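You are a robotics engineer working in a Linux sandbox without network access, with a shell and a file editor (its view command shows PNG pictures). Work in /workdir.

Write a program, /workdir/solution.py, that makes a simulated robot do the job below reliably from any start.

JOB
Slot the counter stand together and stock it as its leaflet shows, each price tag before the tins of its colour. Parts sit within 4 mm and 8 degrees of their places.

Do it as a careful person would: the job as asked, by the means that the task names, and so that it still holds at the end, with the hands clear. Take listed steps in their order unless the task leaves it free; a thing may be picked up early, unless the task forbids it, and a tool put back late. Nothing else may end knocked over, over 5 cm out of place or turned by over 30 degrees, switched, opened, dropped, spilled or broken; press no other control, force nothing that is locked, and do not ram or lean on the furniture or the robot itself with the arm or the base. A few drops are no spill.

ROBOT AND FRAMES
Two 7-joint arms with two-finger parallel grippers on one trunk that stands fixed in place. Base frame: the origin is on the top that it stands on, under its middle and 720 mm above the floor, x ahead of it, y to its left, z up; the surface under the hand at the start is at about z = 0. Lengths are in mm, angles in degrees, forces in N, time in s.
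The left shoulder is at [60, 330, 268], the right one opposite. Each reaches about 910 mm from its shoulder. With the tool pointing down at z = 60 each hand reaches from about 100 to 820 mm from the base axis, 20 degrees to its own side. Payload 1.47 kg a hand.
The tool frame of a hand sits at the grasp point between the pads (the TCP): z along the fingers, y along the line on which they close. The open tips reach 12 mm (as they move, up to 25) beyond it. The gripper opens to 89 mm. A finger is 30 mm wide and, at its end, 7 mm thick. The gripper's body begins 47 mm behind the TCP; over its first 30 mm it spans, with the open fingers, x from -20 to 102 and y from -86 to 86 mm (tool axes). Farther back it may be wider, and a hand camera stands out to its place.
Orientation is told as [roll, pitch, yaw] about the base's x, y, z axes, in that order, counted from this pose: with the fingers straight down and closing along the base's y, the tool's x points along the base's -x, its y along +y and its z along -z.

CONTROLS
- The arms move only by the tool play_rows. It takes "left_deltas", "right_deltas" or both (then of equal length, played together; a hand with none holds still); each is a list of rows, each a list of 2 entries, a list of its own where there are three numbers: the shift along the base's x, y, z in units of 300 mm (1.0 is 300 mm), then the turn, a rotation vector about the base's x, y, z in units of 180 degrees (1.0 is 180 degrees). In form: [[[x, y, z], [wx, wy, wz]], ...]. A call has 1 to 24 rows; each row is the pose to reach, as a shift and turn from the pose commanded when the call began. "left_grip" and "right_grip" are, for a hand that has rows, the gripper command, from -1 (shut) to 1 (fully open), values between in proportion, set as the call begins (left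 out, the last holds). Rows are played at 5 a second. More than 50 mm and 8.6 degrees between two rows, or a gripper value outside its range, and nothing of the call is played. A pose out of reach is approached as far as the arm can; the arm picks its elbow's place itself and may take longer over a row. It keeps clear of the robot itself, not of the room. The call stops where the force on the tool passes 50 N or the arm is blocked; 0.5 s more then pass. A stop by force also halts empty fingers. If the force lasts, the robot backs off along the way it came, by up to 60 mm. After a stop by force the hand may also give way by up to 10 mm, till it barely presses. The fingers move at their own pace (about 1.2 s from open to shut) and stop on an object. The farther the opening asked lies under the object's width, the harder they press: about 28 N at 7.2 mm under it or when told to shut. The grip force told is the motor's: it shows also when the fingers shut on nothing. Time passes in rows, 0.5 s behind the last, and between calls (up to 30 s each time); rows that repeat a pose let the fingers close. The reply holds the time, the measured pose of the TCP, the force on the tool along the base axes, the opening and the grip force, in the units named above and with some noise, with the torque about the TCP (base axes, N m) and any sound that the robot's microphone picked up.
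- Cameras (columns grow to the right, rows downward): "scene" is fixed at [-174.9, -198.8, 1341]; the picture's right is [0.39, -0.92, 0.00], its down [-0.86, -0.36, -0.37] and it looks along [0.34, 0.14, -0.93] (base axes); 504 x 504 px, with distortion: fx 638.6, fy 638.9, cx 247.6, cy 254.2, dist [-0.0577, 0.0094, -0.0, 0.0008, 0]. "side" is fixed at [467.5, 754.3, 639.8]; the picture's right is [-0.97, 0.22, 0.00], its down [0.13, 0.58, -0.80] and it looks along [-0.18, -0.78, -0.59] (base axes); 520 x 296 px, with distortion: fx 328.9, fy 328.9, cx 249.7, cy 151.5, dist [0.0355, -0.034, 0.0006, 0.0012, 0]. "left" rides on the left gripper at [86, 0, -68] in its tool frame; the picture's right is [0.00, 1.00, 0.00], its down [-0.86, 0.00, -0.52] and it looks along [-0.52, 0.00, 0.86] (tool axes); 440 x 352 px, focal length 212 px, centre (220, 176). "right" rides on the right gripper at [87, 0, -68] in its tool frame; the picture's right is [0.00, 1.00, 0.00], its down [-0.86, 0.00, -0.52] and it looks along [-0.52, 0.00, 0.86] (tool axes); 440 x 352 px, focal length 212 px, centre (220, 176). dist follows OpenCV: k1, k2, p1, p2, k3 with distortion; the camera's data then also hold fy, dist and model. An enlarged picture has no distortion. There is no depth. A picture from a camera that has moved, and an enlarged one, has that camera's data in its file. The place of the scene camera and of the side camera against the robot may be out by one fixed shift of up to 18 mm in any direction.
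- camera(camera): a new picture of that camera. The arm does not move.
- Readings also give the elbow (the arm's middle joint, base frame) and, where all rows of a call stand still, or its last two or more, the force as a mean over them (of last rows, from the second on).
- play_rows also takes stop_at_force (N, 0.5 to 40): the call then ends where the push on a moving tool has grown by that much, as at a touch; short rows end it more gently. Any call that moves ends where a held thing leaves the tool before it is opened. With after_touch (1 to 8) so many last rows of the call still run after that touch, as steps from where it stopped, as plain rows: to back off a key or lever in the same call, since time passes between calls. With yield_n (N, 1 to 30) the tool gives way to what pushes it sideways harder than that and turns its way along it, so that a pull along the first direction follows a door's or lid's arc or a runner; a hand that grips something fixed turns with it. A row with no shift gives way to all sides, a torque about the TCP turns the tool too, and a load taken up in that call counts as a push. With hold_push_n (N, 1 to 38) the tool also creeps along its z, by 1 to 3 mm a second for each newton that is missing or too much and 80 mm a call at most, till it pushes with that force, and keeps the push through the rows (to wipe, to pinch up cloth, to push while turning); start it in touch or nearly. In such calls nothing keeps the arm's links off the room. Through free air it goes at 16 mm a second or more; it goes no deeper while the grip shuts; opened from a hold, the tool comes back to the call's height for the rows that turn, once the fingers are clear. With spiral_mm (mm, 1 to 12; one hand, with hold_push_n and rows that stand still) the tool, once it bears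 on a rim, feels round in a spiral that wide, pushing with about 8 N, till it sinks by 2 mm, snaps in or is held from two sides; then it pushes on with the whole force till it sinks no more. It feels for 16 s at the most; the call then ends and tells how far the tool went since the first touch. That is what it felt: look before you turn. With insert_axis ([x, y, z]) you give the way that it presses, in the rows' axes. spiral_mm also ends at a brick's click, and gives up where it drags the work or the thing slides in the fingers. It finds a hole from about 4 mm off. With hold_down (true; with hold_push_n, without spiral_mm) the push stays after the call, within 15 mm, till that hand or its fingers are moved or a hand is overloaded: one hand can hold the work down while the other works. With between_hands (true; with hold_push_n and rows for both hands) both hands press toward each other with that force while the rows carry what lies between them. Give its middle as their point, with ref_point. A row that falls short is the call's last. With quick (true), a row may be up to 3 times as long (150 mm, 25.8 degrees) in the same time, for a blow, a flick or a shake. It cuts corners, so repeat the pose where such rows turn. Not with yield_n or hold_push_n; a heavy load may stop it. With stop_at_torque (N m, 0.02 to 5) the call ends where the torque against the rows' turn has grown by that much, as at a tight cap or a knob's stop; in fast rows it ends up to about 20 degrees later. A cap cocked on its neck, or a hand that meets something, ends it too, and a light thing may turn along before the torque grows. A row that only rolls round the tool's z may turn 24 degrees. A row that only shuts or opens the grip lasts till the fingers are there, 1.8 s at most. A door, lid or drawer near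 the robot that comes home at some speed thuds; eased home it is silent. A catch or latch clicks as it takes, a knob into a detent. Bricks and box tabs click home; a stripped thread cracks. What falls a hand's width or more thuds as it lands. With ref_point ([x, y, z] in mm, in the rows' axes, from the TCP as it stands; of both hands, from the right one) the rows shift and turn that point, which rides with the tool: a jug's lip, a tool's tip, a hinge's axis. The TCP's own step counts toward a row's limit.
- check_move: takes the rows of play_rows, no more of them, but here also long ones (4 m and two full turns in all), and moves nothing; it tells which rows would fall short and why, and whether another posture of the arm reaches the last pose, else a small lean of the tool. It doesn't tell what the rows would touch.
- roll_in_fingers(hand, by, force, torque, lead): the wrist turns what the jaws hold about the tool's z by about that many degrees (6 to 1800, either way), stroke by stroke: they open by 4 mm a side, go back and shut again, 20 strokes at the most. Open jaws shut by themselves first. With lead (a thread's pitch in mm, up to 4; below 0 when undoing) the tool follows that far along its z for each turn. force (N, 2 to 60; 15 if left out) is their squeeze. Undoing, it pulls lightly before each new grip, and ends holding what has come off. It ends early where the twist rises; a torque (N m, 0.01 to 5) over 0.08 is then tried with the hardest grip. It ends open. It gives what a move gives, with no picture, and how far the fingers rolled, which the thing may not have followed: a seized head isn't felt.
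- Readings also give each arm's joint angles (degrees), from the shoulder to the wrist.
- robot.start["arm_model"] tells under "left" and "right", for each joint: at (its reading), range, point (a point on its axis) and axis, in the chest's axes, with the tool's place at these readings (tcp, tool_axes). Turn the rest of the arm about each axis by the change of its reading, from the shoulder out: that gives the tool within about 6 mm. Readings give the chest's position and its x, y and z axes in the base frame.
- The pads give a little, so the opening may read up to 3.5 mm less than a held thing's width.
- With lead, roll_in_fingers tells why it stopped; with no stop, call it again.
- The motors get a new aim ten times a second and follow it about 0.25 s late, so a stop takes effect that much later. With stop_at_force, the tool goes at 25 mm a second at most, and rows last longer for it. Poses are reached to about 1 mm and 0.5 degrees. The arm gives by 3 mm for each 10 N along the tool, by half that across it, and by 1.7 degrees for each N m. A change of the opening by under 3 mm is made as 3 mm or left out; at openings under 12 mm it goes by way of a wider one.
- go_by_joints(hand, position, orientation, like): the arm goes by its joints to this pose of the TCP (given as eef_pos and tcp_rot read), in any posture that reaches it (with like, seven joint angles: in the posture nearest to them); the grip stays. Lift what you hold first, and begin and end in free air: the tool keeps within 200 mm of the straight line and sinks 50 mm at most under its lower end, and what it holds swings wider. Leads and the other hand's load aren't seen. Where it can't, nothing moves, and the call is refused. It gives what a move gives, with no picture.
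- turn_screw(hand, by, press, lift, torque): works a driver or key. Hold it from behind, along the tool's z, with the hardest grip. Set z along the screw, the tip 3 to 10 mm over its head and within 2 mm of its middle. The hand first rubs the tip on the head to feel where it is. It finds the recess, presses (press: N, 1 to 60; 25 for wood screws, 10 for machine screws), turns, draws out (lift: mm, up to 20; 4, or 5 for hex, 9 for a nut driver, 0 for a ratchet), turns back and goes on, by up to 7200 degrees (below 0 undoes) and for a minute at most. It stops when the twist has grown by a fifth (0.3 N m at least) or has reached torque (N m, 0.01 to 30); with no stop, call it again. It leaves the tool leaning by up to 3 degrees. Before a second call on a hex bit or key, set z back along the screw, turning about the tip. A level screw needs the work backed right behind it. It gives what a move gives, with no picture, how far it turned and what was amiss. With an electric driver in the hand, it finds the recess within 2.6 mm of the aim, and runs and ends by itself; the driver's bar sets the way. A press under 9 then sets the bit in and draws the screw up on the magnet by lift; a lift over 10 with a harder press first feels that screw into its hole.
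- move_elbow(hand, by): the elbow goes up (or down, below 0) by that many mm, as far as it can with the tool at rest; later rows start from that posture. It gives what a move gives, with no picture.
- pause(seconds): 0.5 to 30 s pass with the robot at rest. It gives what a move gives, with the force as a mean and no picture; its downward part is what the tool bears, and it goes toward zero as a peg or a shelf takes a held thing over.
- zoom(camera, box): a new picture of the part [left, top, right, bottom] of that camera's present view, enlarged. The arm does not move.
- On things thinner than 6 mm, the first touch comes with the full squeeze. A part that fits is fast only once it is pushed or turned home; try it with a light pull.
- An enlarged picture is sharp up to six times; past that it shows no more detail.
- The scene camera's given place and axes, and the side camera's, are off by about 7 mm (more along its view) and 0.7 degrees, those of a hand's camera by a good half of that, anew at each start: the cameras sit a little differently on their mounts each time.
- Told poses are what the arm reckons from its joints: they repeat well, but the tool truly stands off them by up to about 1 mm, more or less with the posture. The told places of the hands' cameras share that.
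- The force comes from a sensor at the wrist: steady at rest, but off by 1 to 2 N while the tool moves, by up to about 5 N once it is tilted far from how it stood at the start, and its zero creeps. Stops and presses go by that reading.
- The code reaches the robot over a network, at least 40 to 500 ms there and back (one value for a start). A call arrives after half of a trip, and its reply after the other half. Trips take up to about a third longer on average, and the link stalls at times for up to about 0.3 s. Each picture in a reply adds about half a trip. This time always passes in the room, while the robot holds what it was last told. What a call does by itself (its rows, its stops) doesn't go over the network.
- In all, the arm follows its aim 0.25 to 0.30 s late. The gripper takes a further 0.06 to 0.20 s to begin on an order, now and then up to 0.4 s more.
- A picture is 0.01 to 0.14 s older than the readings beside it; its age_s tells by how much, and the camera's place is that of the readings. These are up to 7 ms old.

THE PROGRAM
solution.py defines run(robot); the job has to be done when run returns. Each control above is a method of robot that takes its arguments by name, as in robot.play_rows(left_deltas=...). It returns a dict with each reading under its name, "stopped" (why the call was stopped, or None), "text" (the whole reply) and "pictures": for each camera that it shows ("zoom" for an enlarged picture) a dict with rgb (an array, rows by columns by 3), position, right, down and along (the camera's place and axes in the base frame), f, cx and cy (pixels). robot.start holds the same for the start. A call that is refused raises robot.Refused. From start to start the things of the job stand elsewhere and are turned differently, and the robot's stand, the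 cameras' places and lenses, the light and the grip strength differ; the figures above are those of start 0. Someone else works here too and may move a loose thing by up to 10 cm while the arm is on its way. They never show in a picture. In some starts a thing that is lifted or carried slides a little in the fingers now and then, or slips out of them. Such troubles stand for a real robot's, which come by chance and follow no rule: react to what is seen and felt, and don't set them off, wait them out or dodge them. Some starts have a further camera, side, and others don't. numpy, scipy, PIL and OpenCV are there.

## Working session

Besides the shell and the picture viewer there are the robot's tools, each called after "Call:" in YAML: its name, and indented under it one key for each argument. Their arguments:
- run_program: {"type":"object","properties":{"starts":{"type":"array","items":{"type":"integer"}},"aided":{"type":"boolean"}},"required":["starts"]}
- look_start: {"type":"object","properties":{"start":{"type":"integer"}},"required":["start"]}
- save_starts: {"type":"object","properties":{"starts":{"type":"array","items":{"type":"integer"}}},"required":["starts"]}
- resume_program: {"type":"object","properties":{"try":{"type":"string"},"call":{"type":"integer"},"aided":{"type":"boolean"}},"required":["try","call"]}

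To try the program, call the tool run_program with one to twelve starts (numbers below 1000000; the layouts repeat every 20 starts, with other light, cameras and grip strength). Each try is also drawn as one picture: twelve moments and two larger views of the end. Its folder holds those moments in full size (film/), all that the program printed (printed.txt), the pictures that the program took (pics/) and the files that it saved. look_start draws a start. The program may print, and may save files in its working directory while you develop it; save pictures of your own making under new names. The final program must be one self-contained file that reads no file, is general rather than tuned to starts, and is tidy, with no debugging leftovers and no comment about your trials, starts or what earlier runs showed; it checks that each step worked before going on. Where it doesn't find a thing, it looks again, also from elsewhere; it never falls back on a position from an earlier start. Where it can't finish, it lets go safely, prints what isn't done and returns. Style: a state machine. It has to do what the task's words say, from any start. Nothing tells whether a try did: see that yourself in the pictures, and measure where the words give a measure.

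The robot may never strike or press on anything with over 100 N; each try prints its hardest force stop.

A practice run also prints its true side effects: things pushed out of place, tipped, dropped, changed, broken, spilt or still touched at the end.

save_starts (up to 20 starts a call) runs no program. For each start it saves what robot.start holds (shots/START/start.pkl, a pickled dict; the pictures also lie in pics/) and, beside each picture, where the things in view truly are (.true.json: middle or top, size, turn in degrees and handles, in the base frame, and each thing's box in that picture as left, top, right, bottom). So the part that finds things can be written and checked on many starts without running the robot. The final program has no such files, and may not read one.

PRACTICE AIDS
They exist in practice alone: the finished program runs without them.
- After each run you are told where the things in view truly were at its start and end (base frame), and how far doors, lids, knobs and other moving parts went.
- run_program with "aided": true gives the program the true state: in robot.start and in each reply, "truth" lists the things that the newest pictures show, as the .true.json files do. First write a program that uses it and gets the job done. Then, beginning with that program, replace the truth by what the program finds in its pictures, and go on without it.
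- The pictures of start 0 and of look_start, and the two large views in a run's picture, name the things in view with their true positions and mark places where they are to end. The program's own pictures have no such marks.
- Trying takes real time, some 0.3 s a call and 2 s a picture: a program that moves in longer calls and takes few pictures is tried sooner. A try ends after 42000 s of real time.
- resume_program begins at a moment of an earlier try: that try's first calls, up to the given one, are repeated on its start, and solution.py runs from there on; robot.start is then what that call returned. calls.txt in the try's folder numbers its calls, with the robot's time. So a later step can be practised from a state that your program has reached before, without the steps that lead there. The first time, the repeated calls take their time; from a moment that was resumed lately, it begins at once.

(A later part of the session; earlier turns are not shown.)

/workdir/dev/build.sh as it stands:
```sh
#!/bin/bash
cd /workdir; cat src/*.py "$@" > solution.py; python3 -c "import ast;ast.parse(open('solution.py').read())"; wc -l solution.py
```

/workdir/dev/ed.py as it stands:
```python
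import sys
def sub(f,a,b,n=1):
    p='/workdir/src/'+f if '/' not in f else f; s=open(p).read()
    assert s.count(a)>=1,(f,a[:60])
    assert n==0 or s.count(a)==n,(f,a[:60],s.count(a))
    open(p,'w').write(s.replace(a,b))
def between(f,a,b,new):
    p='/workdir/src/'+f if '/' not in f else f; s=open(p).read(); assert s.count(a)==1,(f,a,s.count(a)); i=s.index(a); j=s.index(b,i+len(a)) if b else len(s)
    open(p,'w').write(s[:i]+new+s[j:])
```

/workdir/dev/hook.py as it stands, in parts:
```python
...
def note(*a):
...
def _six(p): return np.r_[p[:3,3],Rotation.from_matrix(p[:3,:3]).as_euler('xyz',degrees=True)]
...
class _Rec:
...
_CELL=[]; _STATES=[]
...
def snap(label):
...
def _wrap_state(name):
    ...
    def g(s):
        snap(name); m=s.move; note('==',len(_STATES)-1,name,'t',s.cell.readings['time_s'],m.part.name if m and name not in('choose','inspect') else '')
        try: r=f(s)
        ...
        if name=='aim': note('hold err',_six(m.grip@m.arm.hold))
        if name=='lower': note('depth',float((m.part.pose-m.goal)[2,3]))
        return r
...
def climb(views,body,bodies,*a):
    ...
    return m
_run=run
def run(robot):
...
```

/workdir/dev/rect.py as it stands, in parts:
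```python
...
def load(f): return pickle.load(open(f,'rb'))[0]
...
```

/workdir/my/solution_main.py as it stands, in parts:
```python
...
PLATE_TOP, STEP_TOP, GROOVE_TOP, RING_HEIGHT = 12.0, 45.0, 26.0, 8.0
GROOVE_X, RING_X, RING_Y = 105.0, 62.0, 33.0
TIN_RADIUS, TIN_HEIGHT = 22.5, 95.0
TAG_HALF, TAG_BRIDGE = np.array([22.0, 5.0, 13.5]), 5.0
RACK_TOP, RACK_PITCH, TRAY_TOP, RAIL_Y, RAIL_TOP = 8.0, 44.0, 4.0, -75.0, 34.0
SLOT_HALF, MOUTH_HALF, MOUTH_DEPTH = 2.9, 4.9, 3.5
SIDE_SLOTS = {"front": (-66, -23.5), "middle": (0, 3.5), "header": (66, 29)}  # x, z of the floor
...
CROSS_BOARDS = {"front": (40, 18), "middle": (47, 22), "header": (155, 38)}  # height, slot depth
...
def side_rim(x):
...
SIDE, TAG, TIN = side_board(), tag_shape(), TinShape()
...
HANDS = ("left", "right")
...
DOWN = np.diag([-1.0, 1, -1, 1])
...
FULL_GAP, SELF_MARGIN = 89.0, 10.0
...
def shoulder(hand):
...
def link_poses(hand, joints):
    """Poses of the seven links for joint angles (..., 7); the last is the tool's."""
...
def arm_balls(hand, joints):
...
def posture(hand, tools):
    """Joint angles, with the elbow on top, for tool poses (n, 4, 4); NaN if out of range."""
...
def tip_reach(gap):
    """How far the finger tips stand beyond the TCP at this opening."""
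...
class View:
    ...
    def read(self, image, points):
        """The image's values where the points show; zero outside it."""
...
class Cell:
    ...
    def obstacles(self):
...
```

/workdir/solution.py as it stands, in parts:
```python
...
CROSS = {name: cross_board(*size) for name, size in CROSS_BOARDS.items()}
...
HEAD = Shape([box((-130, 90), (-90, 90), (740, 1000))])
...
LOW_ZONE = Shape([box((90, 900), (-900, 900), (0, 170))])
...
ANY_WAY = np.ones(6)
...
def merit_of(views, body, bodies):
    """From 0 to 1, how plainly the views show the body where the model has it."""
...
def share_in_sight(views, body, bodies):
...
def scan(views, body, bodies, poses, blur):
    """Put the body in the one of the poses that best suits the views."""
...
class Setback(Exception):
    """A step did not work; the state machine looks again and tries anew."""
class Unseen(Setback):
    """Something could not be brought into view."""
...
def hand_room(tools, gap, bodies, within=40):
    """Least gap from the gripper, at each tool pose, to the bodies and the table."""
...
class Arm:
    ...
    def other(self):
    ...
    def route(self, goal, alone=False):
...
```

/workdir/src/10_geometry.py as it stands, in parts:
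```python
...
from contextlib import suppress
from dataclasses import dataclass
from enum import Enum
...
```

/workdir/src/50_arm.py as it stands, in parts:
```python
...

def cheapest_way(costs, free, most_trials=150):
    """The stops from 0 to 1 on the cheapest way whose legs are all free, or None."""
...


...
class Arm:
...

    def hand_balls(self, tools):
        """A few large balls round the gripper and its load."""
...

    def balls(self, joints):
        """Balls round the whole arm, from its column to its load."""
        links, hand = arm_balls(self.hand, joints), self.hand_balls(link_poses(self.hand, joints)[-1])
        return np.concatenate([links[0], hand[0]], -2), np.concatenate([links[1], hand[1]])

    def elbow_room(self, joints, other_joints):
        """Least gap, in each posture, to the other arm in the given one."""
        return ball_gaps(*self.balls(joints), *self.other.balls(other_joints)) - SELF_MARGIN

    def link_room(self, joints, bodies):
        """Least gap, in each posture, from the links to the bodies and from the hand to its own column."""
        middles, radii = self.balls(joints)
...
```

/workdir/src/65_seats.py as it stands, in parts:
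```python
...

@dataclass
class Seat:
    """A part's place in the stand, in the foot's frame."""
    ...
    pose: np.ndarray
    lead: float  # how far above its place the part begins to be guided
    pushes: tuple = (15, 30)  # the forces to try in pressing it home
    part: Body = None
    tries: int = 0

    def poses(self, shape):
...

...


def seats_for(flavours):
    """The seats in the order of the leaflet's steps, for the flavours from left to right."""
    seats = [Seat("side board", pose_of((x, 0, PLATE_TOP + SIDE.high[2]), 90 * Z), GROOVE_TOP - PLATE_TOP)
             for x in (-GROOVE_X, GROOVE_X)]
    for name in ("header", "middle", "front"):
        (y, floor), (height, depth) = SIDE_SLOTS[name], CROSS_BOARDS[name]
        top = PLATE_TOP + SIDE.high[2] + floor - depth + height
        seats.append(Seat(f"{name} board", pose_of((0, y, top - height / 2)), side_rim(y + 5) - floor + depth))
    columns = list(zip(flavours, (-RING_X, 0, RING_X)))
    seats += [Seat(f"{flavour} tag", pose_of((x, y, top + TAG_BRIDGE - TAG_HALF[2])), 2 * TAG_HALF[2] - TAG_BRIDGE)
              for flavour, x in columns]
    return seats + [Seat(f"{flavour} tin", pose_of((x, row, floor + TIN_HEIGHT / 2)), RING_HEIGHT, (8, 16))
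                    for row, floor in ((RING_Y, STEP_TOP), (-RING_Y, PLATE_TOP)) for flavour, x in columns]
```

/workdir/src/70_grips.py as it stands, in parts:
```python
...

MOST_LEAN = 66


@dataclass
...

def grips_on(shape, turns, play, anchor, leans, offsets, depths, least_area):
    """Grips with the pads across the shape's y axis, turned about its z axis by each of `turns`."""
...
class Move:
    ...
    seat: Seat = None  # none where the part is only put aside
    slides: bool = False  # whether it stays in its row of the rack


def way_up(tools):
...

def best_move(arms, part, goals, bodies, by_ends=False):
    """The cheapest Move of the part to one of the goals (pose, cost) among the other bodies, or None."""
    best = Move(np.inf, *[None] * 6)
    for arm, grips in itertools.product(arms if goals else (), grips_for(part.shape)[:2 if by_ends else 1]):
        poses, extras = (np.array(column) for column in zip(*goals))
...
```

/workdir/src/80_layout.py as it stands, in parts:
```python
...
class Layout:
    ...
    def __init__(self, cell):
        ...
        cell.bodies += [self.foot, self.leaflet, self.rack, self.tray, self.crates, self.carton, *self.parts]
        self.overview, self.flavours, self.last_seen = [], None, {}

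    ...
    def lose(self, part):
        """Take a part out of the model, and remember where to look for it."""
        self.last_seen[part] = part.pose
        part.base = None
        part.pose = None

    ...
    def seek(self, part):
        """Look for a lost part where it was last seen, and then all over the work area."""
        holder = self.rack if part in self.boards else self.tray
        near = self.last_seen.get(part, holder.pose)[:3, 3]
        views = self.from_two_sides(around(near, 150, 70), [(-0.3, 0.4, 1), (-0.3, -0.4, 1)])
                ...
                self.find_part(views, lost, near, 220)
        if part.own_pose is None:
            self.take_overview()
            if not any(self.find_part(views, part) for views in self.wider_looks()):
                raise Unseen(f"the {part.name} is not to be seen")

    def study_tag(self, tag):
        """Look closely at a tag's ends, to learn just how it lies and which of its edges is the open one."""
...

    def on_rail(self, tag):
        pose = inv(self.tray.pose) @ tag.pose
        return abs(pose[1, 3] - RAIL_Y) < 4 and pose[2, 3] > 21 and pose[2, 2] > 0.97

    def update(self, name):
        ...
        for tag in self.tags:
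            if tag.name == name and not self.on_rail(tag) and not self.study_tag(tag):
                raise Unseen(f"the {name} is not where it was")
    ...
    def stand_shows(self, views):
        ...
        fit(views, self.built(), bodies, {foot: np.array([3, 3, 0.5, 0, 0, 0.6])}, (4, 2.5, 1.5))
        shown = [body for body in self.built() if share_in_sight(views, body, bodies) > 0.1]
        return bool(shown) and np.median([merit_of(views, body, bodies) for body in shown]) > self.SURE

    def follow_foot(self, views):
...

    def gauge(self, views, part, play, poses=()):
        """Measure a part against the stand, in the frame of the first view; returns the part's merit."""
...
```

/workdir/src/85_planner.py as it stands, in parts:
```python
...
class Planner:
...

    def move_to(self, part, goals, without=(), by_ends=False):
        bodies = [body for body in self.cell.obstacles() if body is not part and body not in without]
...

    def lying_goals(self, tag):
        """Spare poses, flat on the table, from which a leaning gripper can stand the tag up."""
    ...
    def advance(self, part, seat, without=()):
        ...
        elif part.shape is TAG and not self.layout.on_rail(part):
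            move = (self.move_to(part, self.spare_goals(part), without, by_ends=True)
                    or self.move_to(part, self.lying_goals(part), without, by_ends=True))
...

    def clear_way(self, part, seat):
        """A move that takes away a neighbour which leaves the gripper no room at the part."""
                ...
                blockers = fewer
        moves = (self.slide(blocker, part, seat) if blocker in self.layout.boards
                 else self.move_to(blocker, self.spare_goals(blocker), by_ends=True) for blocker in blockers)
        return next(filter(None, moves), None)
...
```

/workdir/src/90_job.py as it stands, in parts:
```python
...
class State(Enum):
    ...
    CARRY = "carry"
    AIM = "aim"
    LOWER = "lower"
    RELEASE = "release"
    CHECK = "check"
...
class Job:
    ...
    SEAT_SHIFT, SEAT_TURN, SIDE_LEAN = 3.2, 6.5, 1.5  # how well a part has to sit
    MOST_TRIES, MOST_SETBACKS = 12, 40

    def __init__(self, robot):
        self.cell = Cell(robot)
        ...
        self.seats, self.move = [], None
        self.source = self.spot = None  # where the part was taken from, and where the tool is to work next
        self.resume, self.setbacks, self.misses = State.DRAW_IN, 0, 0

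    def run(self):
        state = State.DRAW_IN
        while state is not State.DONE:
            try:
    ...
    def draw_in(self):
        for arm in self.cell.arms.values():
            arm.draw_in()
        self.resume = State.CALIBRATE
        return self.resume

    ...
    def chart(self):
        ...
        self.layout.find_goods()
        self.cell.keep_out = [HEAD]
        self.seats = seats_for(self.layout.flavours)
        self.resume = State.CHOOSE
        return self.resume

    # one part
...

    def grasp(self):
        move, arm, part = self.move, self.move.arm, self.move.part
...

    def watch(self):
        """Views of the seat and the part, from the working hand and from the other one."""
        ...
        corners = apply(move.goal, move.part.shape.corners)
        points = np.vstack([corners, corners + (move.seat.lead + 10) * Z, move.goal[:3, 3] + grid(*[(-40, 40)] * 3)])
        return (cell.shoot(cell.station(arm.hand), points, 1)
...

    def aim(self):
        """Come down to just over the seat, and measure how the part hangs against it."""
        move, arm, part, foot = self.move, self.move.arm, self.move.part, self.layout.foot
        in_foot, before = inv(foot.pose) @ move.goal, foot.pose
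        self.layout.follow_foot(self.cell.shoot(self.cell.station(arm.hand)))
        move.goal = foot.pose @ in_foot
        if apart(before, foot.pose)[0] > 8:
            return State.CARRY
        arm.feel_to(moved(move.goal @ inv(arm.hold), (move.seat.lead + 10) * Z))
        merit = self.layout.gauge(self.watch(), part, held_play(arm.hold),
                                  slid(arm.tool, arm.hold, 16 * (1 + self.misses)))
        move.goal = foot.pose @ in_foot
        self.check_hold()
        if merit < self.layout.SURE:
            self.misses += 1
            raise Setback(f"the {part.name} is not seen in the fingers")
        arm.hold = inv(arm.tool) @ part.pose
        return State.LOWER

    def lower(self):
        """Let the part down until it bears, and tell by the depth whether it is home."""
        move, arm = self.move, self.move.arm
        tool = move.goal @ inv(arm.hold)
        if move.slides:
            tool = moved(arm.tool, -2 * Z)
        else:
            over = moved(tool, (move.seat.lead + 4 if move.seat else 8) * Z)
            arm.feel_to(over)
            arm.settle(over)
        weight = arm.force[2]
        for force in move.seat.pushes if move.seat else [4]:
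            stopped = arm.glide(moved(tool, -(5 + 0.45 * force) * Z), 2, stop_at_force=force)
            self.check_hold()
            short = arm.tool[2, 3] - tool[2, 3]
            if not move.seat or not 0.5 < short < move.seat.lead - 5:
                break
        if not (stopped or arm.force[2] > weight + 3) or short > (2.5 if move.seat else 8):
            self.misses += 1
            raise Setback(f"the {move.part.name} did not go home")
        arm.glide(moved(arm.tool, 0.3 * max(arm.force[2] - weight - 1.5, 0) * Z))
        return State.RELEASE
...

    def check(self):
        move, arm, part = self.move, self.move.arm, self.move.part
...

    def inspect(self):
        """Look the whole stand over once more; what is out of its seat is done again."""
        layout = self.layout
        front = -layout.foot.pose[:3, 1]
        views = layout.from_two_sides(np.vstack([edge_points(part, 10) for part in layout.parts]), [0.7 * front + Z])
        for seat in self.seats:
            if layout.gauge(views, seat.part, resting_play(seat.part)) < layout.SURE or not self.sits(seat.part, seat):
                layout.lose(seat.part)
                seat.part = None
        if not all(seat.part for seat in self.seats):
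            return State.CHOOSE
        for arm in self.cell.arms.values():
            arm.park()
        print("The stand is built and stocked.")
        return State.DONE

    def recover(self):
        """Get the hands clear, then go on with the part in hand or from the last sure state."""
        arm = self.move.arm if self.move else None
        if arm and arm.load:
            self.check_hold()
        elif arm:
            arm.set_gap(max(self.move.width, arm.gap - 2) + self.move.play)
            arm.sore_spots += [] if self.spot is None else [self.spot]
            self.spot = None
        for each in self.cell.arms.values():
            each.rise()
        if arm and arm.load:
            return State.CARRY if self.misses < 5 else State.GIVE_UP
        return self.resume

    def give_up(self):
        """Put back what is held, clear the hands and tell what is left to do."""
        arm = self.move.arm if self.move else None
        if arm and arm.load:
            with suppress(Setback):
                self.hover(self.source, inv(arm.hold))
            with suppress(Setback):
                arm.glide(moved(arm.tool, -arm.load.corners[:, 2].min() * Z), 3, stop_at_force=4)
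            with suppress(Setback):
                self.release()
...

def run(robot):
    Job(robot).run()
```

View /workdir/my/m.png

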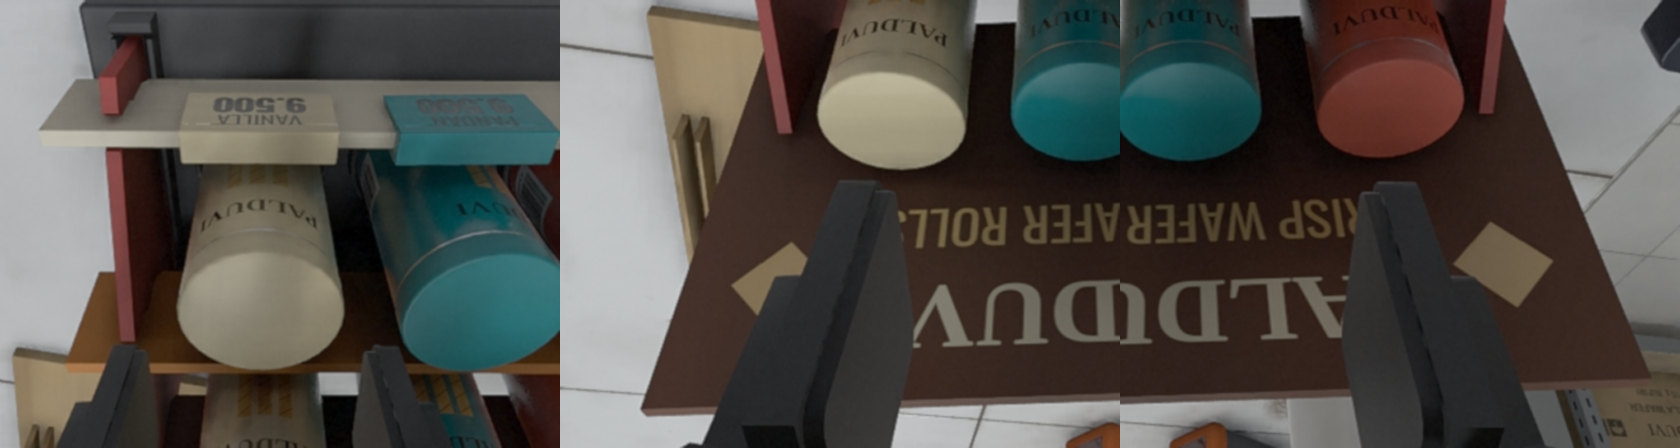

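```bash
cd /workdir && wc -l runs/020_start23/calls.txt; head -2 runs/020_start23/calls.txt; ls runs/020_start23; cat > /tmp/e5.py <<'EOF'
exec(open('/workdir/dev/ed.py').read())
# seats
sub('65_seats.py','''    lead: float  # how far above its place the part begins to be guided
    pushes: tuple = (15, 30)  # the forces to try in pressing it home
    part: Body = None
    tries: int = 0
''','''    way_in: np.ndarray  # offsets from the place, from just clear of the seat to past all that may catch
    pushes: tuple = (15, 24)  # the forces to try in pressing the part home
    part: Body = None
    tries: int = 0

    @property
    def lead(self):
        return self.way_in[0, 2]

    def way_from(self, height):
        """What is left of the way in, for a part at that height."""
        passed = max((self.way_in[:, 2] >= height).sum(), 1)
        return [np.minimum(self.way_in[passed - 1], (0, 0, height)), *self.way_in[passed:]]
''')
between('65_seats.py','def seats_for(flavours):',None,'''def seats_for(flavours):
    """The seats in the order of the leaflet's steps, for the flavours from left to right."""
    def straight(first_mouth, last_mouth):
        return np.outer((first_mouth + 4, last_mouth - 6), Z)

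    side_z, groove, clip = PLATE_TOP + SIDE.high[2], GROOVE_TOP - PLATE_TOP, 2 * TAG_HALF[2] - TAG_BRIDGE
    seats = [Seat("side board", pose_of((x, 0, side_z), 90 * Z), straight(groove, groove))
             for x in (-GROOVE_X, GROOVE_X)]
    for name in ("header", "middle", "front"):
        (y, floor), (height, depth) = SIDE_SLOTS[name], CROSS_BOARDS[name]
        top = side_z + floor - depth + height
        way_in = straight(side_rim(y + MOUTH_HALF) - floor + depth, side_rim(y) - floor)
        if name == "header":  # the sides rock until it holds them, so it straddles them beside their slots first
            way_in = np.array([way_in[0] - 4 * Y, (0, -4, depth - 8), (0, 0, depth - 12), way_in[1]])
        seats.append(Seat(f"{name} board", pose_of((0, y, top - height / 2)), way_in))
    columns = list(zip(flavours, (-RING_X, 0, RING_X)))
    seats += [Seat(f"{flavour} tag", pose_of((x, y, top + TAG_BRIDGE - TAG_HALF[2])), straight(clip, clip))
              for flavour, x in columns]
    ring = straight(RING_HEIGHT, RING_HEIGHT + 2)
    return seats + [Seat(f"{flavour} tin", pose_of((x, row, floor + TIN_HEIGHT / 2)), ring, (8, 16))
                    for row, floor in ((RING_Y, STEP_TOP), (-RING_Y, PLATE_TOP)) for flavour, x in columns]


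''')
# grips
between('70_grips.py','def grips_on(','@dataclass\nclass Move','''def grips_on(corners, frames, play, anchor, leans, offsets, depths, least_area):
    """Grips on a convex block, with the pads across the y axis of each of the frames."""
    corners = apply(inv(frames[0]), corners)
    width, outline = np.ptp(corners[:, 1]), ConvexHull(corners[:, ::2]).equations
    face = grid(*(np.arange(low + 0.5, high) for low, high in zip(corners.min(0)[::2], corners.max(0)[::2])))
    face = np.insert(face[(face @ outline[:, :2].T + outline[:, 2] < 0).all(-1)], 1, 0, axis=1)
    poses, costs = [], []
    for lean, offset in itertools.product(leans, offsets):
        tool = pose_of(anchor, lean * Y) @ pose_of(offset * X) @ DOWN
        local = apply(inv(tool), face)
        under_pad = np.abs(local[:, 0]) < 14
        for depth in depths if under_pad.any() else ():
            tip = local[under_pad, 2].min() + depth
            touched = face[under_pad & (local[:, 2] < tip - 1)]
            if len(touched) >= least_area:
                lever = abs(touched[:, 0].mean() - face[:, 0].mean())
                poses.append(tool @ pose_of((tip - tip_reach(width)) * Z))
                costs.append(0.5 * lever + 0.25 * abs(lean) + 40 * least_area / len(touched))
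    poses = frames[:, None, None] @ np.array(poses) @ yaws([0, 180])[:, None]
    return Grips(poses.reshape(-1, 4, 4), width, play, np.tile(costs, 2 * len(frames)))


def edge_grips(shape):
    """Grips across the upper and lower edges of a board that lies flat; for a side, towards its low end."""
    corners = grid((-42, -12), (-2.5, 2.5), (SIDE.low[2], side_rim(-12))) if shape is SIDE else shape.corners
    return grips_on(corners, pose_of(corners.mean(0), np.outer((90, -90), X)), 12, 0 * Z, [0],
                    [0] if shape is SIDE else span(100, 20), (3.3, 7, 12), 70)


@lru_cache(maxsize=None)
def grips_for(shape):
    """The grips in which a part can be seated, then those that serve only to pick it up."""
    all_round = span(180, 15)[1:]
    if shape is TIN:
        across = yaws(np.arange(0, 180, 18))
        return [grips_on(TIN.corners, across, 4, 38 * Z, span(54, 9), [0], (18, 24, 31, 38), 330),
                grips_on(TIN.corners, across, 8, 0 * Z, all_round, span(24, 12), (30, 38), 330)]
    if shape is TAG:
        leans = np.r_[span(60, 7.5), 112.5 + span(37.5, 12.5), span(37.5, 12.5) - 112.5]
        return [grips_on(TAG.corners, yaws([0]), 6, 8 * Z, span(50, 10), span(30, 6), (8, 12, 16, 21, 27), 110),
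                grips_on(TAG.corners, yaws([90]), 6, 0 * Z, leans, span(20, 4), np.arange(7, 23, 1.5), 45)]
    anchor = (11, 0, side_rim(11) - 10) if shape is SIDE else (shape.high[2] - 10) * Z
    grips = [grips_on(shape.corners, yaws([0]), 8, anchor, span(50, 10), span(60, 15), (16, 22, 30, 37), 380),
             grips_on(shape.corners, yaws([0]), 10, 0 * Z, all_round, span(120, 20), (18, 28), 300),
             edge_grips(shape)]
    return [some for some in grips if some.width + some.play < FULL_GAP]


''')
sub('70_grips.py','''    slides: bool = False  # whether it stays in its row of the rack
''','''    slides: bool = False  # whether it stays in its row of the rack
    then: object = None  # the other arm's Move, where the part is only held out to it
''')
sub('70_grips.py','by_ends=False):\n    """The cheapest','any_grip=False):\n    """The cheapest')
sub('70_grips.py','[:2 if by_ends else 1]','[:None if any_grip else 1]')
s=open('/workdir/src/70_grips.py').read().rstrip('\n')+'''


def meeting(give, bodies):
    """The best pose in the air for a part to pass from one hand to the other, or None."""
    take, turns = give.then, pose_of(turn=Rotation.random(2000, 0).as_rotvec(degrees=True))
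    turns = turns[np.argsort(np.maximum((turns @ give.grip)[:, 2, 2], (turns @ take.grip)[:, 2, 2]))[:120]]
    poses = (pose_of(grid((250, 330), span(120, 120), (220, 320)))[:, None] @ turns).reshape(-1, 4, 4)
    costs = 0.05 * poses[:, 2, 3] + np.where(room_for(apply(poses, give.part.shape.feelers[::4]), 0, bodies) > 35, 0, np.inf)
    links = []
    for move, height in ((give, 45), (take, PASSING_WAY)):
        costs += handicaps(move.arm, poses @ move.grip, move.width + move.play, height, bodies)
        links += arm_balls(move.arm.hand, np.nan_to_num(posture(move.arm.hand, poses @ move.grip)))
    costs[ball_gaps(*links) < 50] = np.inf
    return poses[costs.argmin()] if costs.min() < np.inf else None


def best_hand_over(arms, part, goals, bodies):
    """The cheapest Move by which one hand picks a board up and passes it to the other, or None."""
    faces, *others = grips_for(part.shape)
    lift, moves = clear_height(part.shape, part.pose, bodies), []
    for arm in arms:
        puts = np.array([cost + faces.costs + handicaps(arm.other, goal @ faces.poses, faces.width + faces.play,
                                                        clear_height(part.shape, goal, bodies), bodies)
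                         for goal, cost in goals])
        for grips in others:
            picks = grips.costs + handicaps(arm, part.pose @ grips.poses, grips.width + grips.play, lift, [*bodies, part])
            for pick in np.argsort(picks)[:min(60, (picks < np.inf).sum())]:
                room = ball_gaps(*hand_balls(faces.poses, faces.width), *hand_balls(grips.poses[pick], grips.width))
                costs = picks[pick] + puts + np.where(room > 1.5 * SELF_MARGIN, np.maximum(40 - room, 0), np.inf)
                goal, put = np.unravel_index(costs.argmin(), costs.shape)
                take = Move(0, part, goals[goal][0], arm.other, faces.poses[put], faces.width, faces.play)
                moves.append(Move(costs.min(), part, None, arm, grips.poses[pick], grips.width, grips.play, then=take))
    for move in sorted(moves, key=lambda move: move.cost)[:40:4]:
        move.goal = meeting(move, bodies) if move.cost < np.inf else None
        if move.goal is not None:
            return move
    return None


'''
open('/workdir/src/70_grips.py','w').write(s)
sub('70_grips.py','MOST_LEAN = 66\n','MOST_LEAN = 66\nPASSING_WAY = 90  # from how far a hand comes straight up to a part that the other holds out\n')
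between('50_arm.py','    def hand_balls(self, tools):','    def elbow_room(','''    def balls(self, joints):
        """Balls round the whole arm, from its column to its load."""
        tools = link_poses(self.hand, joints)[-1]
        sets = [arm_balls(self.hand, joints), hand_balls(tools, self.gap)]
        if self.load is not None:
            spots = grid(*(span(half - 14, 30) if half > 25 else [0] for half in self.load.shape.high))
            sets.append((apply(tools @ self.hold, spots), np.full(len(spots), 22)))
        middles, radii = zip(*sets)
        return np.concatenate(middles, -2), np.concatenate(radii)

''')
sub('50_arm.py','''def cheapest_way(''','''def hand_balls(tools, gap):
    """A few large balls round the gripper."""
    balls = np.array([(0, 14, 0, 26), (0, -14, 0, 26), (0, 36, -48, 28), (0, -36, -48, 28),
                      (0, 0, -105, 54), (88, 0, -80, 24)], float)
    balls[:, 1] += np.sign(balls[:, 1]) * max(gap - 50, 0) * 0.6
    return apply(tools, balls[:, :3]), balls[:, 3]


def cheapest_way(''')
# planner
between('85_planner.py','    def move_to(','    def lying_goals(','''    def others(self, part, without=()):
        return [body for body in self.cell.obstacles() if body is not part and body not in without]

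    def move_to(self, part, goals, without=(), any_grip=False):
        return best_move(self.cell.arms.values(), part, goals, self.others(part, without), any_grip)

    def free_rows(self, board):
        """Poses in the empty rows of the rack, each with a cost."""
        rows = pose_of(grid([0], span(2 * RACK_PITCH, RACK_PITCH), [RACK_TOP + board.shape.high[2]]))
        poses = (self.layout.rack.pose @ rows[:, None] @ yaws([0, 180])).reshape(-1, 4, 4)
        rooms = room_for(apply(poses, board.shape.feelers), 0, self.others(board, [self.layout.rack]), 90)
        return [(pose, 0.3 * (90 - room)) for pose, room in zip(poses, rooms) if room > 20]

    def spare_goals(self, part, tilts=(0,)):
        """Poses on the bare table with room all round, each with a cost; for a board, in the rack."""
        if part in self.layout.boards:
            return self.free_rows(part)
        places = grid(np.arange(130, 500, 15), np.arange(-540, 540, 15), [30])
        room = np.min([room_for(places[:, None] + np.outer((-25, 10, 60), Z), 0, self.others(part), 100)]
                      + [norm((places - shoulder(hand))[:, :2]) - 140 for hand in HANDS], 0)
        costs = np.where(room > 45, 0.05 * norm(places - part.place) + 0.5 * (100 - room)
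                         + 0.3 * np.maximum(250 - norm(places - self.layout.foot.place), 0), np.inf)
        goals = []
        while len(goals) < 70 * len(tilts) and costs.min() < np.inf:
            place = places[costs.argmin()]
            for tilt, turn in itertools.product(tilts, span(180, 18)[1:]):
                pose = pose_of(place, (heading(part.pose) + turn) * Z) @ pose_of(turn=tilt * X)
                goals.append((moved(pose, -apply(pose, part.shape.corners)[:, 2].min() * Z),
                              costs.min() + 0.05 * abs(turn)))
            costs[norm(places - place) < 90] = np.inf
        return goals

''')
between('85_planner.py','    def lying_goals(','    def clear_way(','''    def lying_goals(self, part):
        """Spare poses, lying on the table, from which a leaning gripper can stand a tag or tin up."""
        goals = [goal for goal in self.spare_goals(part, (90, -90)) if sum(apart(goal[0], part.pose)) > 45]
        tools = np.reshape([frame(pose[:3, 3] + 8 * Z, end * pose[:3, 0], -Z - pose[:3, 2]) @ pose_of(-28 * Z)
                            for end in (-1, 1) for pose, _ in goals], (-1, 4, 4))
        later = [handicaps(arm, tools, 50, 55, self.others(part)) for arm in self.cell.arms.values()]
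        return [(pose, cost + 3 * more) for (pose, cost), more in zip(goals, np.reshape(later, (4, -1)).min(0))
                if more < np.inf]

    def pass_on(self, board, goals, seat, without):
        """A move that passes a fallen board to the other hand, which seats it or else puts it in the rack."""
        for goals, seat in ((goals, seat), (self.free_rows(board), None)):
            move = goals and best_hand_over(self.cell.arms.values(), board, goals, self.others(board, without))
            if move:
                move.then.seat, move.cost = seat, move.cost + 200
                return move
        return None

    def advance(self, part, seat, without=()):
        """A move into the seat, or one that brings a part that lies about to where it can be taken better."""
        goals = [(self.layout.foot.pose @ pose, cost) for pose, cost in seat.poses(part.shape)]
        move = self.move_to(part, goals, without)
        if move:
            move.seat = seat
        elif not self.layout.stands_ready(part):
            move = self.move_to(part, self.spare_goals(part), without, any_grip=True) or (
                self.pass_on(part, goals, seat, without) if part in self.layout.boards
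                else self.move_to(part, self.lying_goals(part), without, any_grip=True))
        return move

    def put_aside(self, move):
        """The move changed, so that it sets the part in hand down in a spare place."""
        goals, grip, bodies = self.spare_goals(move.part), inv(move.arm.hold), self.others(move.part)
        costs = [cost + handicaps(move.arm, (goal @ grip)[None], move.width + move.play, 70, bodies)[0]
                 for goal, cost in goals]
        if min(costs, default=np.inf) == np.inf:
            return None
        return replace(move, goal=goals[np.argmin(costs)][0], grip=grip, seat=None, slides=False, then=None)

''')
sub('85_planner.py','by_ends=True','any_grip=True')
sub('85_planner.py','''        moves = (self.slide(blocker, part, seat) if blocker in self.layout.boards
''','''        moves = (self.slide(blocker, part, seat) if blocker in self.layout.boards and self.layout.stands_ready(blocker)
''')
sub('10_geometry.py','from dataclasses import dataclass','from dataclasses import dataclass, replace')
sub('80_layout.py','''    def on_rail(self, tag):
        pose = inv(self.tray.pose) @ tag.pose
        return abs(pose[1, 3] - RAIL_Y) < 4 and pose[2, 3] > 21 and pose[2, 2] > 0.97
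''','''    def stands_ready(self, part):
        """Whether a part stands upright; a tag has to be on the tray's rail as well."""
        pose = inv(self.tray.pose) @ part.pose
        return pose[2, 2] > 0.97 and (part.shape is not TAG or abs(pose[1, 3] - RAIL_Y) < 4 and pose[2, 3] > 21)
''')
sub('80_layout.py','self.on_rail(tag)','self.stands_ready(tag)')
EOF
python3 /tmp/e5.py; grep -n "on_rail\|by_ends\|hand_balls" src/*.py dev/*.py | cut -c1-140
```

```text
213 runs/020_start23/calls.txt
1 2.0 s go_by_joints
2 3.8 s go_by_joints
calls.txt
film
film.png
printed.txt
solution.py
src/50_arm.py:38:def hand_balls(tools, gap):
src/50_arm.py:123:        sets = [arm_balls(self.hand, joints), hand_balls(tools, self.gap)]
src/70_grips.py:164:                room = ball_gaps(*hand_balls(faces.poses, faces.width), *hand_balls(grips.poses[pick], grips.width))
```

```bash
cd /workdir && cat > /tmp/e6.py <<'EOF'
exec(open('/workdir/dev/ed.py').read())
sub('90_job.py','''    AIM = "aim"
    LOWER = "lower"
''','''    HAND_OVER = "hand_over"
    AIM = "aim"
    LOWER = "lower"
    PRESS = "press"
    EASE_OFF = "ease_off"
    SET_DOWN = "set_down"
''')
sub('90_job.py','''    MOST_TRIES, MOST_SETBACKS = 12, 40
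''','''    MOST_TRIES, MOST_SETBACKS = 12, 40
    NUDGES = 1.5 * np.array([0 * X, 0 * X, X, -X, Y, -Y])  # added to the aim, after so many misses
''')
sub('90_job.py','''        self.source = self.spot = None  # where the part was taken from, and where the tool is to work next
''','''        self.spot = None  # the tool pose at which the hand is to work next
''')
sub('90_job.py','''        self.cell.keep_out = [HEAD]
        self.seats = seats_for(self.layout.flavours)
        self.resume = State.CHOOSE
        return self.resume
''','''        self.seats = seats_for(self.layout.flavours)
        self.resume = State.INSPECT
        return State.CHOOSE
''')
between('90_job.py','    def grasp(self):','    def watch(self):','''    def close_on(self, move, pose):
        """Bring the fingers round the part, which has that pose, and shut them."""
        arm, tool = move.arm, pose @ move.grip
        arm.glide(moved(tool, 45 * way_up(tool)), 15)
        arm.feel_to(tool, 4)
        arm.set_gap(0)
        if not -3.5 < arm.gap - move.width < 3:
            arm.set_gap(max(arm.gap, move.width) + move.play)
            raise Setback(f"the fingers missed the {move.part.name}")
        arm.other.load = None
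        arm.load, arm.hold = move.part, inv(move.grip)

    def let_go(self, move):
        arm = move.arm
        arm.load = None
        arm.set_gap(move.width + move.play)
        arm.glide(moved(arm.target, 45 * way_up(arm.target)), 8)

    def check_hold(self):
        arm = self.move.arm
        if arm.gap < 2.5:
            self.layout.lose(arm.load)
            arm.load = self.spot = None
            raise Setback(f"the {self.move.part.name} slipped out of the fingers")

    def height(self):
        """How high the part is over its goal."""
        return self.move.part.place[2] - self.move.goal[2, 3]

    def engaged(self):
        """Whether the part is so far in its seat that pulling it out could take others along."""
        move = self.move
        return bool(move.seat and self.height() < move.seat.lead - 7 and apart(move.part.pose, move.goal)[1] < 12
                    and norm((move.part.pose - move.goal)[:2, 3]) < 8)

    def grasp(self):
        move, arm, source = self.move, self.move.arm, self.layout.squared(self.move.part)
        self.close_on(move, source)
        if move.slides:
            return State.SLIDE
        if self.engaged():
            return State.AIM
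        tool = arm.target
        arm.feel_to(moved(tool, 30 * Z), force=15)
        arm.glide(moved(tool, clear_height(move.part.shape, source, self.cell.obstacles()) * Z), 15)
        return State.CARRY

    def slide(self):
        arm = self.move.arm
        arm.feel_to(moved(arm.target, 2 * Z), force=15)
        arm.feel_to(moved(arm.target, (self.move.goal - self.move.part.pose)[:3, 3] * [1, 1, 0]), force=10)
        return State.SET_DOWN

    def carry(self):
        move = self.move
        self.check_hold()
        self.hover(move.goal, inv(move.arm.hold))
        self.check_hold()
        return State.HAND_OVER if move.then else State.AIM if move.seat else State.SET_DOWN

    def hand_over(self):
        """Hold the part out, measure it, and take it with the other hand."""
        cell, part, give, take = self.cell, self.move.part, self.move, self.move.then
        give.arm.glide(give.goal @ inv(give.arm.hold), 15)
        take.arm.set_gap(take.width + 2 * take.play)
        tool = part.pose @ take.grip
        start = posture(take.arm.hand, moved(tool, [PASSING_WAY * way_up(tool)]))[0]
        take.arm.follow(None if np.isnan(start[0]) else take.arm.route(start))
        views = [view for hand in HANDS for view in cell.shoot(cell.station(hand), part.corners, 1)]
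        self.check_hold()
        scan(views, part, cell.known(), slid(give.arm.tool, give.arm.hold, 12), 1.5)
        if climb(views, part, cell.known(), 3 * ANY_WAY) < self.layout.SURE:
            raise Setback(f"the {part.name} is not seen in the fingers")
        give.arm.hold = inv(give.arm.tool) @ part.pose
        self.close_on(take, part.pose)
        self.move, self.misses = take, 0
        self.let_go(give)
        give.arm.park()
        return State.CARRY

''')
sub('90_job.py','corners + (move.seat.lead + 10) * Z','corners + (move.seat.lead + 6) * Z')
between('90_job.py','    def aim(self):','    def check(self):','''    def aim(self):
        """Come down to just over the seat, and measure how the part hangs against it."""
        move, arm, part, foot = self.move, self.move.arm, self.move.part, self.layout.foot
        in_foot, before = inv(foot.pose) @ move.goal, foot.pose
        if self.height() > move.seat.lead + 8:
            self.layout.follow_foot(self.cell.shoot(self.cell.station(arm.hand)))
            move.goal = foot.pose @ in_foot
            if apart(before, foot.pose)[0] > 8:
                return State.CARRY
            arm.feel_to(moved(move.goal @ inv(arm.hold), (move.seat.lead + 6) * Z))
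        merit = self.layout.gauge(self.watch(), part, held_play(arm.hold),
                                  slid(arm.tool, arm.hold, 32 if self.misses else 16))
        move.goal = foot.pose @ in_foot
        self.check_hold()
        if merit < self.layout.SURE:
            raise Setback(f"the {part.name} is not seen in the fingers")
        arm.hold = inv(arm.tool) @ part.pose
        if hand_room((move.goal @ inv(arm.hold))[None], arm.gap, self.cell.obstacles())[0] < -1:
            raise Setback(f"the {part.name} has slid too far in the fingers")
        return State.LOWER

    def lower(self):
        """Lead the part into its seat with a light touch."""
        move, arm = self.move, self.move.arm
        for offset in move.seat.way_from(self.height()):
            offset = self.layout.foot.pose[:3, :3] @ (offset + self.NUDGES[self.misses % len(self.NUDGES)])
            if arm.glide(moved(move.goal @ inv(arm.hold), offset), 2, stop_at_force=min(8 + 2 * self.misses, 20)):
                return State.EASE_OFF
        return State.PRESS

    def press(self):
        """Press the part down until it bears, and tell by the depth whether it is home."""
        move, arm = self.move, self.move.arm
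        weight = arm.force[2]
        for force in move.seat.pushes:
            stopped = arm.glide(moved(move.goal @ inv(arm.hold), -(5 + 0.45 * force) * Z), 2, stop_at_force=force)
            self.check_hold()
            if self.height() < 1.5:
                break
        if self.height() > 2.5 or not (stopped or arm.force[2] > weight + 3):
            return State.EASE_OFF
        if arm.force[2] > weight + 2:
            arm.glide(moved(arm.tool, 0.5 * Z))
        return State.RELEASE

    def ease_off(self):
        """Draw back a little from what is in the part's way, to measure again."""
        self.check_hold()
        self.misses += 1
        if self.misses >= len(self.NUDGES):
            raise Setback(f"the {self.move.part.name} did not go home")
        self.move.arm.glide(moved(self.move.arm.tool, 4 * Z))
        return State.AIM

    def set_down(self):
        """Let the part down in a spare place until it bears."""
        arm = self.move.arm
        tool = moved(arm.target, -2 * Z) if self.move.slides else self.move.goal @ inv(arm.hold)
        if not self.move.slides:
            arm.feel_to(moved(tool, 10 * Z), 4)
        weight = arm.force[2]
        if not (arm.glide(moved(tool, -8 * Z), 2, stop_at_force=4) or arm.force[2] > weight + 2):
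            raise Setback(f"the {self.move.part.name} found nothing to rest on")
        self.check_hold()
        return State.RELEASE

    def release(self):
        self.let_go(self.move)
        return State.CHECK

''')
between('90_job.py','    def inspect(self):','def run(robot)','''    def inspect(self):
        """Look over all that is built; what is out of its seat is done again."""
        layout, done = self.layout, [seat for seat in self.seats if seat.part]
        views = layout.look_at_stand()
        for seat in done:
            if layout.gauge(views, seat.part, resting_play(seat.part)) < layout.SURE or not self.sits(seat.part, seat):
                layout.lose(seat.part)
                seat.part = None
        if not all(seat.part for seat in self.seats):
            return State.CHOOSE
        for arm in self.cell.arms.values():
            arm.park()
        print("The stand is built and stocked.")
        return State.DONE

    def recover(self):
        """Get the hands clear; then go on with the part in hand, put it aside, or take stock."""
        move = self.move
        if move and move.arm.load:
            self.check_hold()
            if self.engaged():
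                return State.RELEASE
        for arm in self.cell.arms.values():
            arm.rise()
        self.misses += 1
        if move and move.arm.load and self.misses < 3 and not move.slides:
            return State.CARRY
        if self.spot is not None:
            move.arm.sore_spots.append(self.spot)
            self.spot = None
        if not (move and move.arm.load):
            return self.resume
        self.move = self.planner.put_aside(move) or move
        return State.CARRY if self.misses < 12 else State.GIVE_UP

    def give_up(self):
        """Set down what is held, clear the hands and tell what is left to do."""
        if self.move and self.move.arm.load:
            arm, aside = self.move.arm, not self.engaged() and self.planner.put_aside(self.move)
            with suppress(Setback):
                if aside:
                    self.hover(aside.goal, aside.grip)
            with suppress(Setback):
                arm.glide(moved(arm.tool, -arm.load.corners[:, 2].min() * Z), 3, stop_at_force=4)
                self.let_go(self.move)
        for arm in self.cell.arms.values():
            with suppress(Setback):
                arm.rise()
                arm.park()
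        left = [seat.name for seat in self.seats if seat.part is None] if self.seats else ["the whole stand"]
        print("Not done:", ", ".join(left) or "the last look over the stand")
        return State.DONE


''')
sub('80_layout.py','''        self.last_seen[part] = part.pose
        part.base = None
''','''        self.last_seen[part], self.cell.keep_out = part.pose, [HEAD, LOW_ZONE]
        part.base = None
''')
sub('80_layout.py','''        holder = self.rack if part in self.boards else self.tray
''','''        for arm in self.cell.arms.values():
            arm.rise()
        holder = self.rack if part in self.boards else self.tray
''')
sub('80_layout.py','''                raise Unseen(f"the {part.name} is not to be seen")

    def study_tag''','''                self.missing.add(part)

    def study_tag''')
sub('80_layout.py','''            if part.own_pose is None:
                self.seek(part)
''','''            if part.own_pose is None and (part.name == name or part not in self.missing):
                self.seek(part)
        if not any(part.name == name and part.base is None for part in self.cell.known()):
            raise Unseen(f"the {name} is not to be seen")
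        self.cell.keep_out = [HEAD]
''')
sub('80_layout.py','self.overview, self.flavours, self.last_seen = [], None, {}','self.overview, self.flavours, self.last_seen, self.missing = [], None, {}, set()')
sub('80_layout.py','''        shown = [body for body in self.built() if share_in_sight(views, body, bodies) > 0.1]
        return bool(shown) and np.median([merit_of(views, body, bodies) for body in shown]) > self.SURE
''','''        merits = [merit_of(views, body, bodies) for body in self.built() if share_in_sight(views, body, bodies) > 0.1]
        return bool(merits) and max(np.median(merits), merits[0] - 0.1) > self.SURE
''')
sub('80_layout.py','''    def gauge(self''','''    def look_at_stand(self):
        """Views of all that is built, from the front and from behind."""
        self.follow_foot(self.cell.shoot(self.cell.look(around(self.foot.place, 190, 60), [Z])))
        points = np.vstack([edge_points(body, 16) for body in self.built()])
        return self.from_two_sides(points, [Z - 0.7 * self.foot.pose[:3, 1]])

    def gauge(self''')
# hook
sub('/workdir/dev/hook.py',"if name=='lower': note('depth'","if name in('press','set_down'): note('depth'")
sub('/workdir/dev/hook.py',"        snap(name); m=s.move;","        snap(name); _keep(s,name); m=s.move;")
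between('/workdir/dev/hook.py','_run=run',None,'''import io as _io
_NAMED={k:v for k,v in list(globals().items()) if isinstance(v,Shape) or (isinstance(v,type) and v.__module__==Job.__module__)}
_NAMED.update({'CROSS'+k:v for k,v in CROSS.items()}); _NAMED.update({'State.'+k.name:k for k in State})
_IDS={id(v):k for k,v in _NAMED.items()}
def _plain(x,memo):
    if id(x) in _IDS: return ('N',_IDS[id(x)])
    if isinstance(x,(list,tuple,set)): return ('L',type(x),[_plain(y,memo) for y in x])
    if isinstance(x,dict): return ('D',[(_plain(k,memo),_plain(v,memo)) for k,v in x.items() if not(isinstance(k,str) and k=='pictures')])
    if id(type(x)) in _IDS:
        if id(x) not in memo:
            memo[id(x)]=None
            memo[id(x)]=(_IDS[id(type(x))],{k:_plain(v,memo) for k,v in vars(x).items() if k not in('robot','overview','rgb','maps','chroma','brightness','slopes','screens')})
        return ('O',id(x))
    return ('V',x)
def _keep(job,name):
    memo={}; top=_plain(job,memo); _JOBS.append((name,_BASE+len(job.cell.robot.calls)-1,_pk.dumps((top,memo))))
def _revive(blob,robot):
    top,memo=_pk.loads(blob); objs={k:object.__new__(_NAMED[v[0]]) for k,v in memo.items()}
    def f(x): return _NAMED[x[1]] if x[0]=='N' else x[1](map(f,x[2])) if x[0]=='L' else {f(k):f(v) for k,v in x[1]} if x[0]=='D' else objs[x[1]] if x[0]=='O' else x[1]
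    for k,v in memo.items(): vars(objs[k]).update({a:f(b) for a,b in v[1].items()})
    job=f(top); job.cell.robot=robot; job.layout.overview=[]; _CELL.append(job.cell); return job
_JOBS=[]; _BASE=0; _RESUME=None; _DROPS={}; _STOP=None
class _Halt(BaseException): pass
_carry=Job.carry
def _carry2(s):
    """_DROPS: name -> list of shares of the way at which the fingers open"""
    m=s.move; arm=m.arm
    if _DROPS.get(m.part.name) and m.seat:
        share=_DROPS[m.part.name].pop(0)
        if share is not None:
            snap('carry'); _keep(s,'carry')
            follow=Arm.follow
            def part_way(a,way):
                if a is not arm: return follow(a,way)
                t=share*(len(way)-1); k=min(int(t),len(way)-2); follow(a,np.vstack([way[:k+1],way[k]+(t-k)*(way[k+1]-way[k])]))
                note('DROP',m.part.name,_six(m.part.pose)); a.set_gap(m.width+12); a.set_gap(0); raise Setback('dropped')
            Arm.follow=part_way
            try: s.hover(m.goal,inv(arm.hold))
            finally: Arm.follow=follow
    return _carry(s)
Job.carry=_carry2
_choose=Job.choose
def _choose2(s):
    if _STOP is not None and sum(x.part is not None for x in s.seats)>=_STOP: snap('choose'); _keep(s,'choose'); raise _Halt
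    return _choose(s)
Job.choose=_choose2
def run(robot):
    rec=_Rec(robot)
    try:
        if _RESUME: _revive(_RESUME[2],rec).run(State(_RESUME[0]))
        else: Job(rec).run()
    except _Halt: pass
    except Exception: note(_tb.format_exc()); print(_tb.format_exc()[-700:])
    finally:
        snap('end'); _pk.dump(_STATES,open('states.pkl','wb')); _pk.dump(_JOBS,open('jobs.pkl','wb'))
        open('log.txt','w').write('\\n'.join(_LOG)+'\\n'); _pk.dump(rec.calls,open('calls.pkl','wb'))
''')
sub('90_job.py','''    def run(self):
        state = State.DRAW_IN
''','''    def run(self, state=State.DRAW_IN):
''')
EOF
python3 /tmp/e6.py; cat > dev/mk.py <<'EOF'
# mk.py [dir state] [python statements...]: builds solution.py with the hook, optionally resuming a saved job
import sys,pickle,subprocess
a=sys.argv[1:]; extra=''
if a and a[0].startswith('runs/'):
    j=pickle.load(open(a[0]+'/jobs.pkl','rb'))[int(a[1])]; extra=f'_RESUME={j!r}\n_BASE={j[1]}\n'; print('resume',a[0][5:],'state',j[0],'call',j[1]); a=a[2:]
open('/tmp/hook_x.py','w').write(open('/workdir/dev/hook.py').read()+extra+'Job.MOST_SETBACKS=12\n'+'\n'.join(a)+'\n')
subprocess.run(['/workdir/dev/build.sh','/tmp/hook_x.py'])
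EOF
cat dev/plan.py | head -40; python3 dev/mk.py; python3 -m pyflakes solution.py 2>/dev/null | head
```

```text
exec(open('/workdir/dev/replay.py').read())
FLIP={(14,'strawberry'),(8,'strawberry')}
class R:
    def __init__(s,k): s.start=pickle.load(open(f'/workdir/shots/{k}/start.pkl','rb'))
def world(k):
    cell=Cell(R(k)); lay=Layout(cell); T=truth(k); cell.keep_out=[HEAD]; used=set()
    for b in lay.parts:
        w=b.name.split(); ts=[t for t in T if w[0] in t['name'] and t['name'].endswith(w[1]) and id(t) not in used]
        if ts: t=ts[0]; used.add(id(t)); b.pose=tpose(t,np.mean(t['foot_top_z']))@pose_of(turn=t['tilt']*X*(-1 if (k,b.colour) in FLIP else 1)); b.t=t
    lay.foot.pose=tpose([t for t in T if t['name']=='stand foot'][0],0)
    h=lay.boards[0]; lay.rack.pose=tpose(h.t,0)@pose_of((0,-88,0))
    back=[t for t in lay.tins if t.pose is not None]; back=[max([t for t in back if t.colour==c],key=lambda t:t.place[0]) for c in ('pandan','vanilla')]
    d=back[1].place-back[0].place; lay.tray.pose=pose_of(back[1].place*[1,1,0],np.degrees(np.arctan2(d[1],d[0]))*Z)@pose_of((0,-67,0))
    m=[t for t in T if 'multipack' in t['name']]; c=np.array(m[0]['centre'])+(-79,160,-257) if m else np.array([lay.tray.place[0]+130,-246,0])
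    lay.crates.pose=lay.carton.pose=pose_of(c,-90*Z); lay.leaflet.pose=pose_of((max(lay.foot.place[0]+160,470),150,0),-90*Z)
    return cell,lay
if __name__=='__main__':
  for k in map(int,sys.argv[1:]):
    try: cell,lay=world(k)
    except Exception as e: print(k,'ERR',e); continue
    out=[]; t0=time.process_time(); pl=Planner(cell,lay)
    for seat in seats_for(FLAVOURS):
        for p in lay.parts:
            if p.own_pose is None: p.pose=pose_of((2000,0,0))
        for n in range(6):
            try: m=pl.next_move(seat)
            except Setback: m=None; break
            l=angle((m.part.pose@m.grip)[:3,2],-Z); l2=angle((m.goal@m.grip)[:3,2],-Z); m.part.pose=m.goal; t='%s%d/%d'%(m.arm.hand[0],m.cost,l)
            if m.seat: out.append(t if "tag" in seat.name else ""); m.part.rest_on(lay.foot); break
            out.append('[%s %s/%d>%d,%d,%d]'%(m.part.name[:3]+m.part.name[-4:],t,l2,*m.goal[:3,3]))
        if not (m and m.seat): out.append('NONE:'+seat.name); p=[p for p in lay.parts if p.name==seat.name and p.base is None][0]; p.pose=lay.foot.pose@seat.pose; p.rest_on(lay.foot)
    print(k,'yaw %d'%heading(lay.foot.pose),' '.join(out),'cpu %d'%(time.process_time()-t0),flush=True)
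2481 solution.py
```

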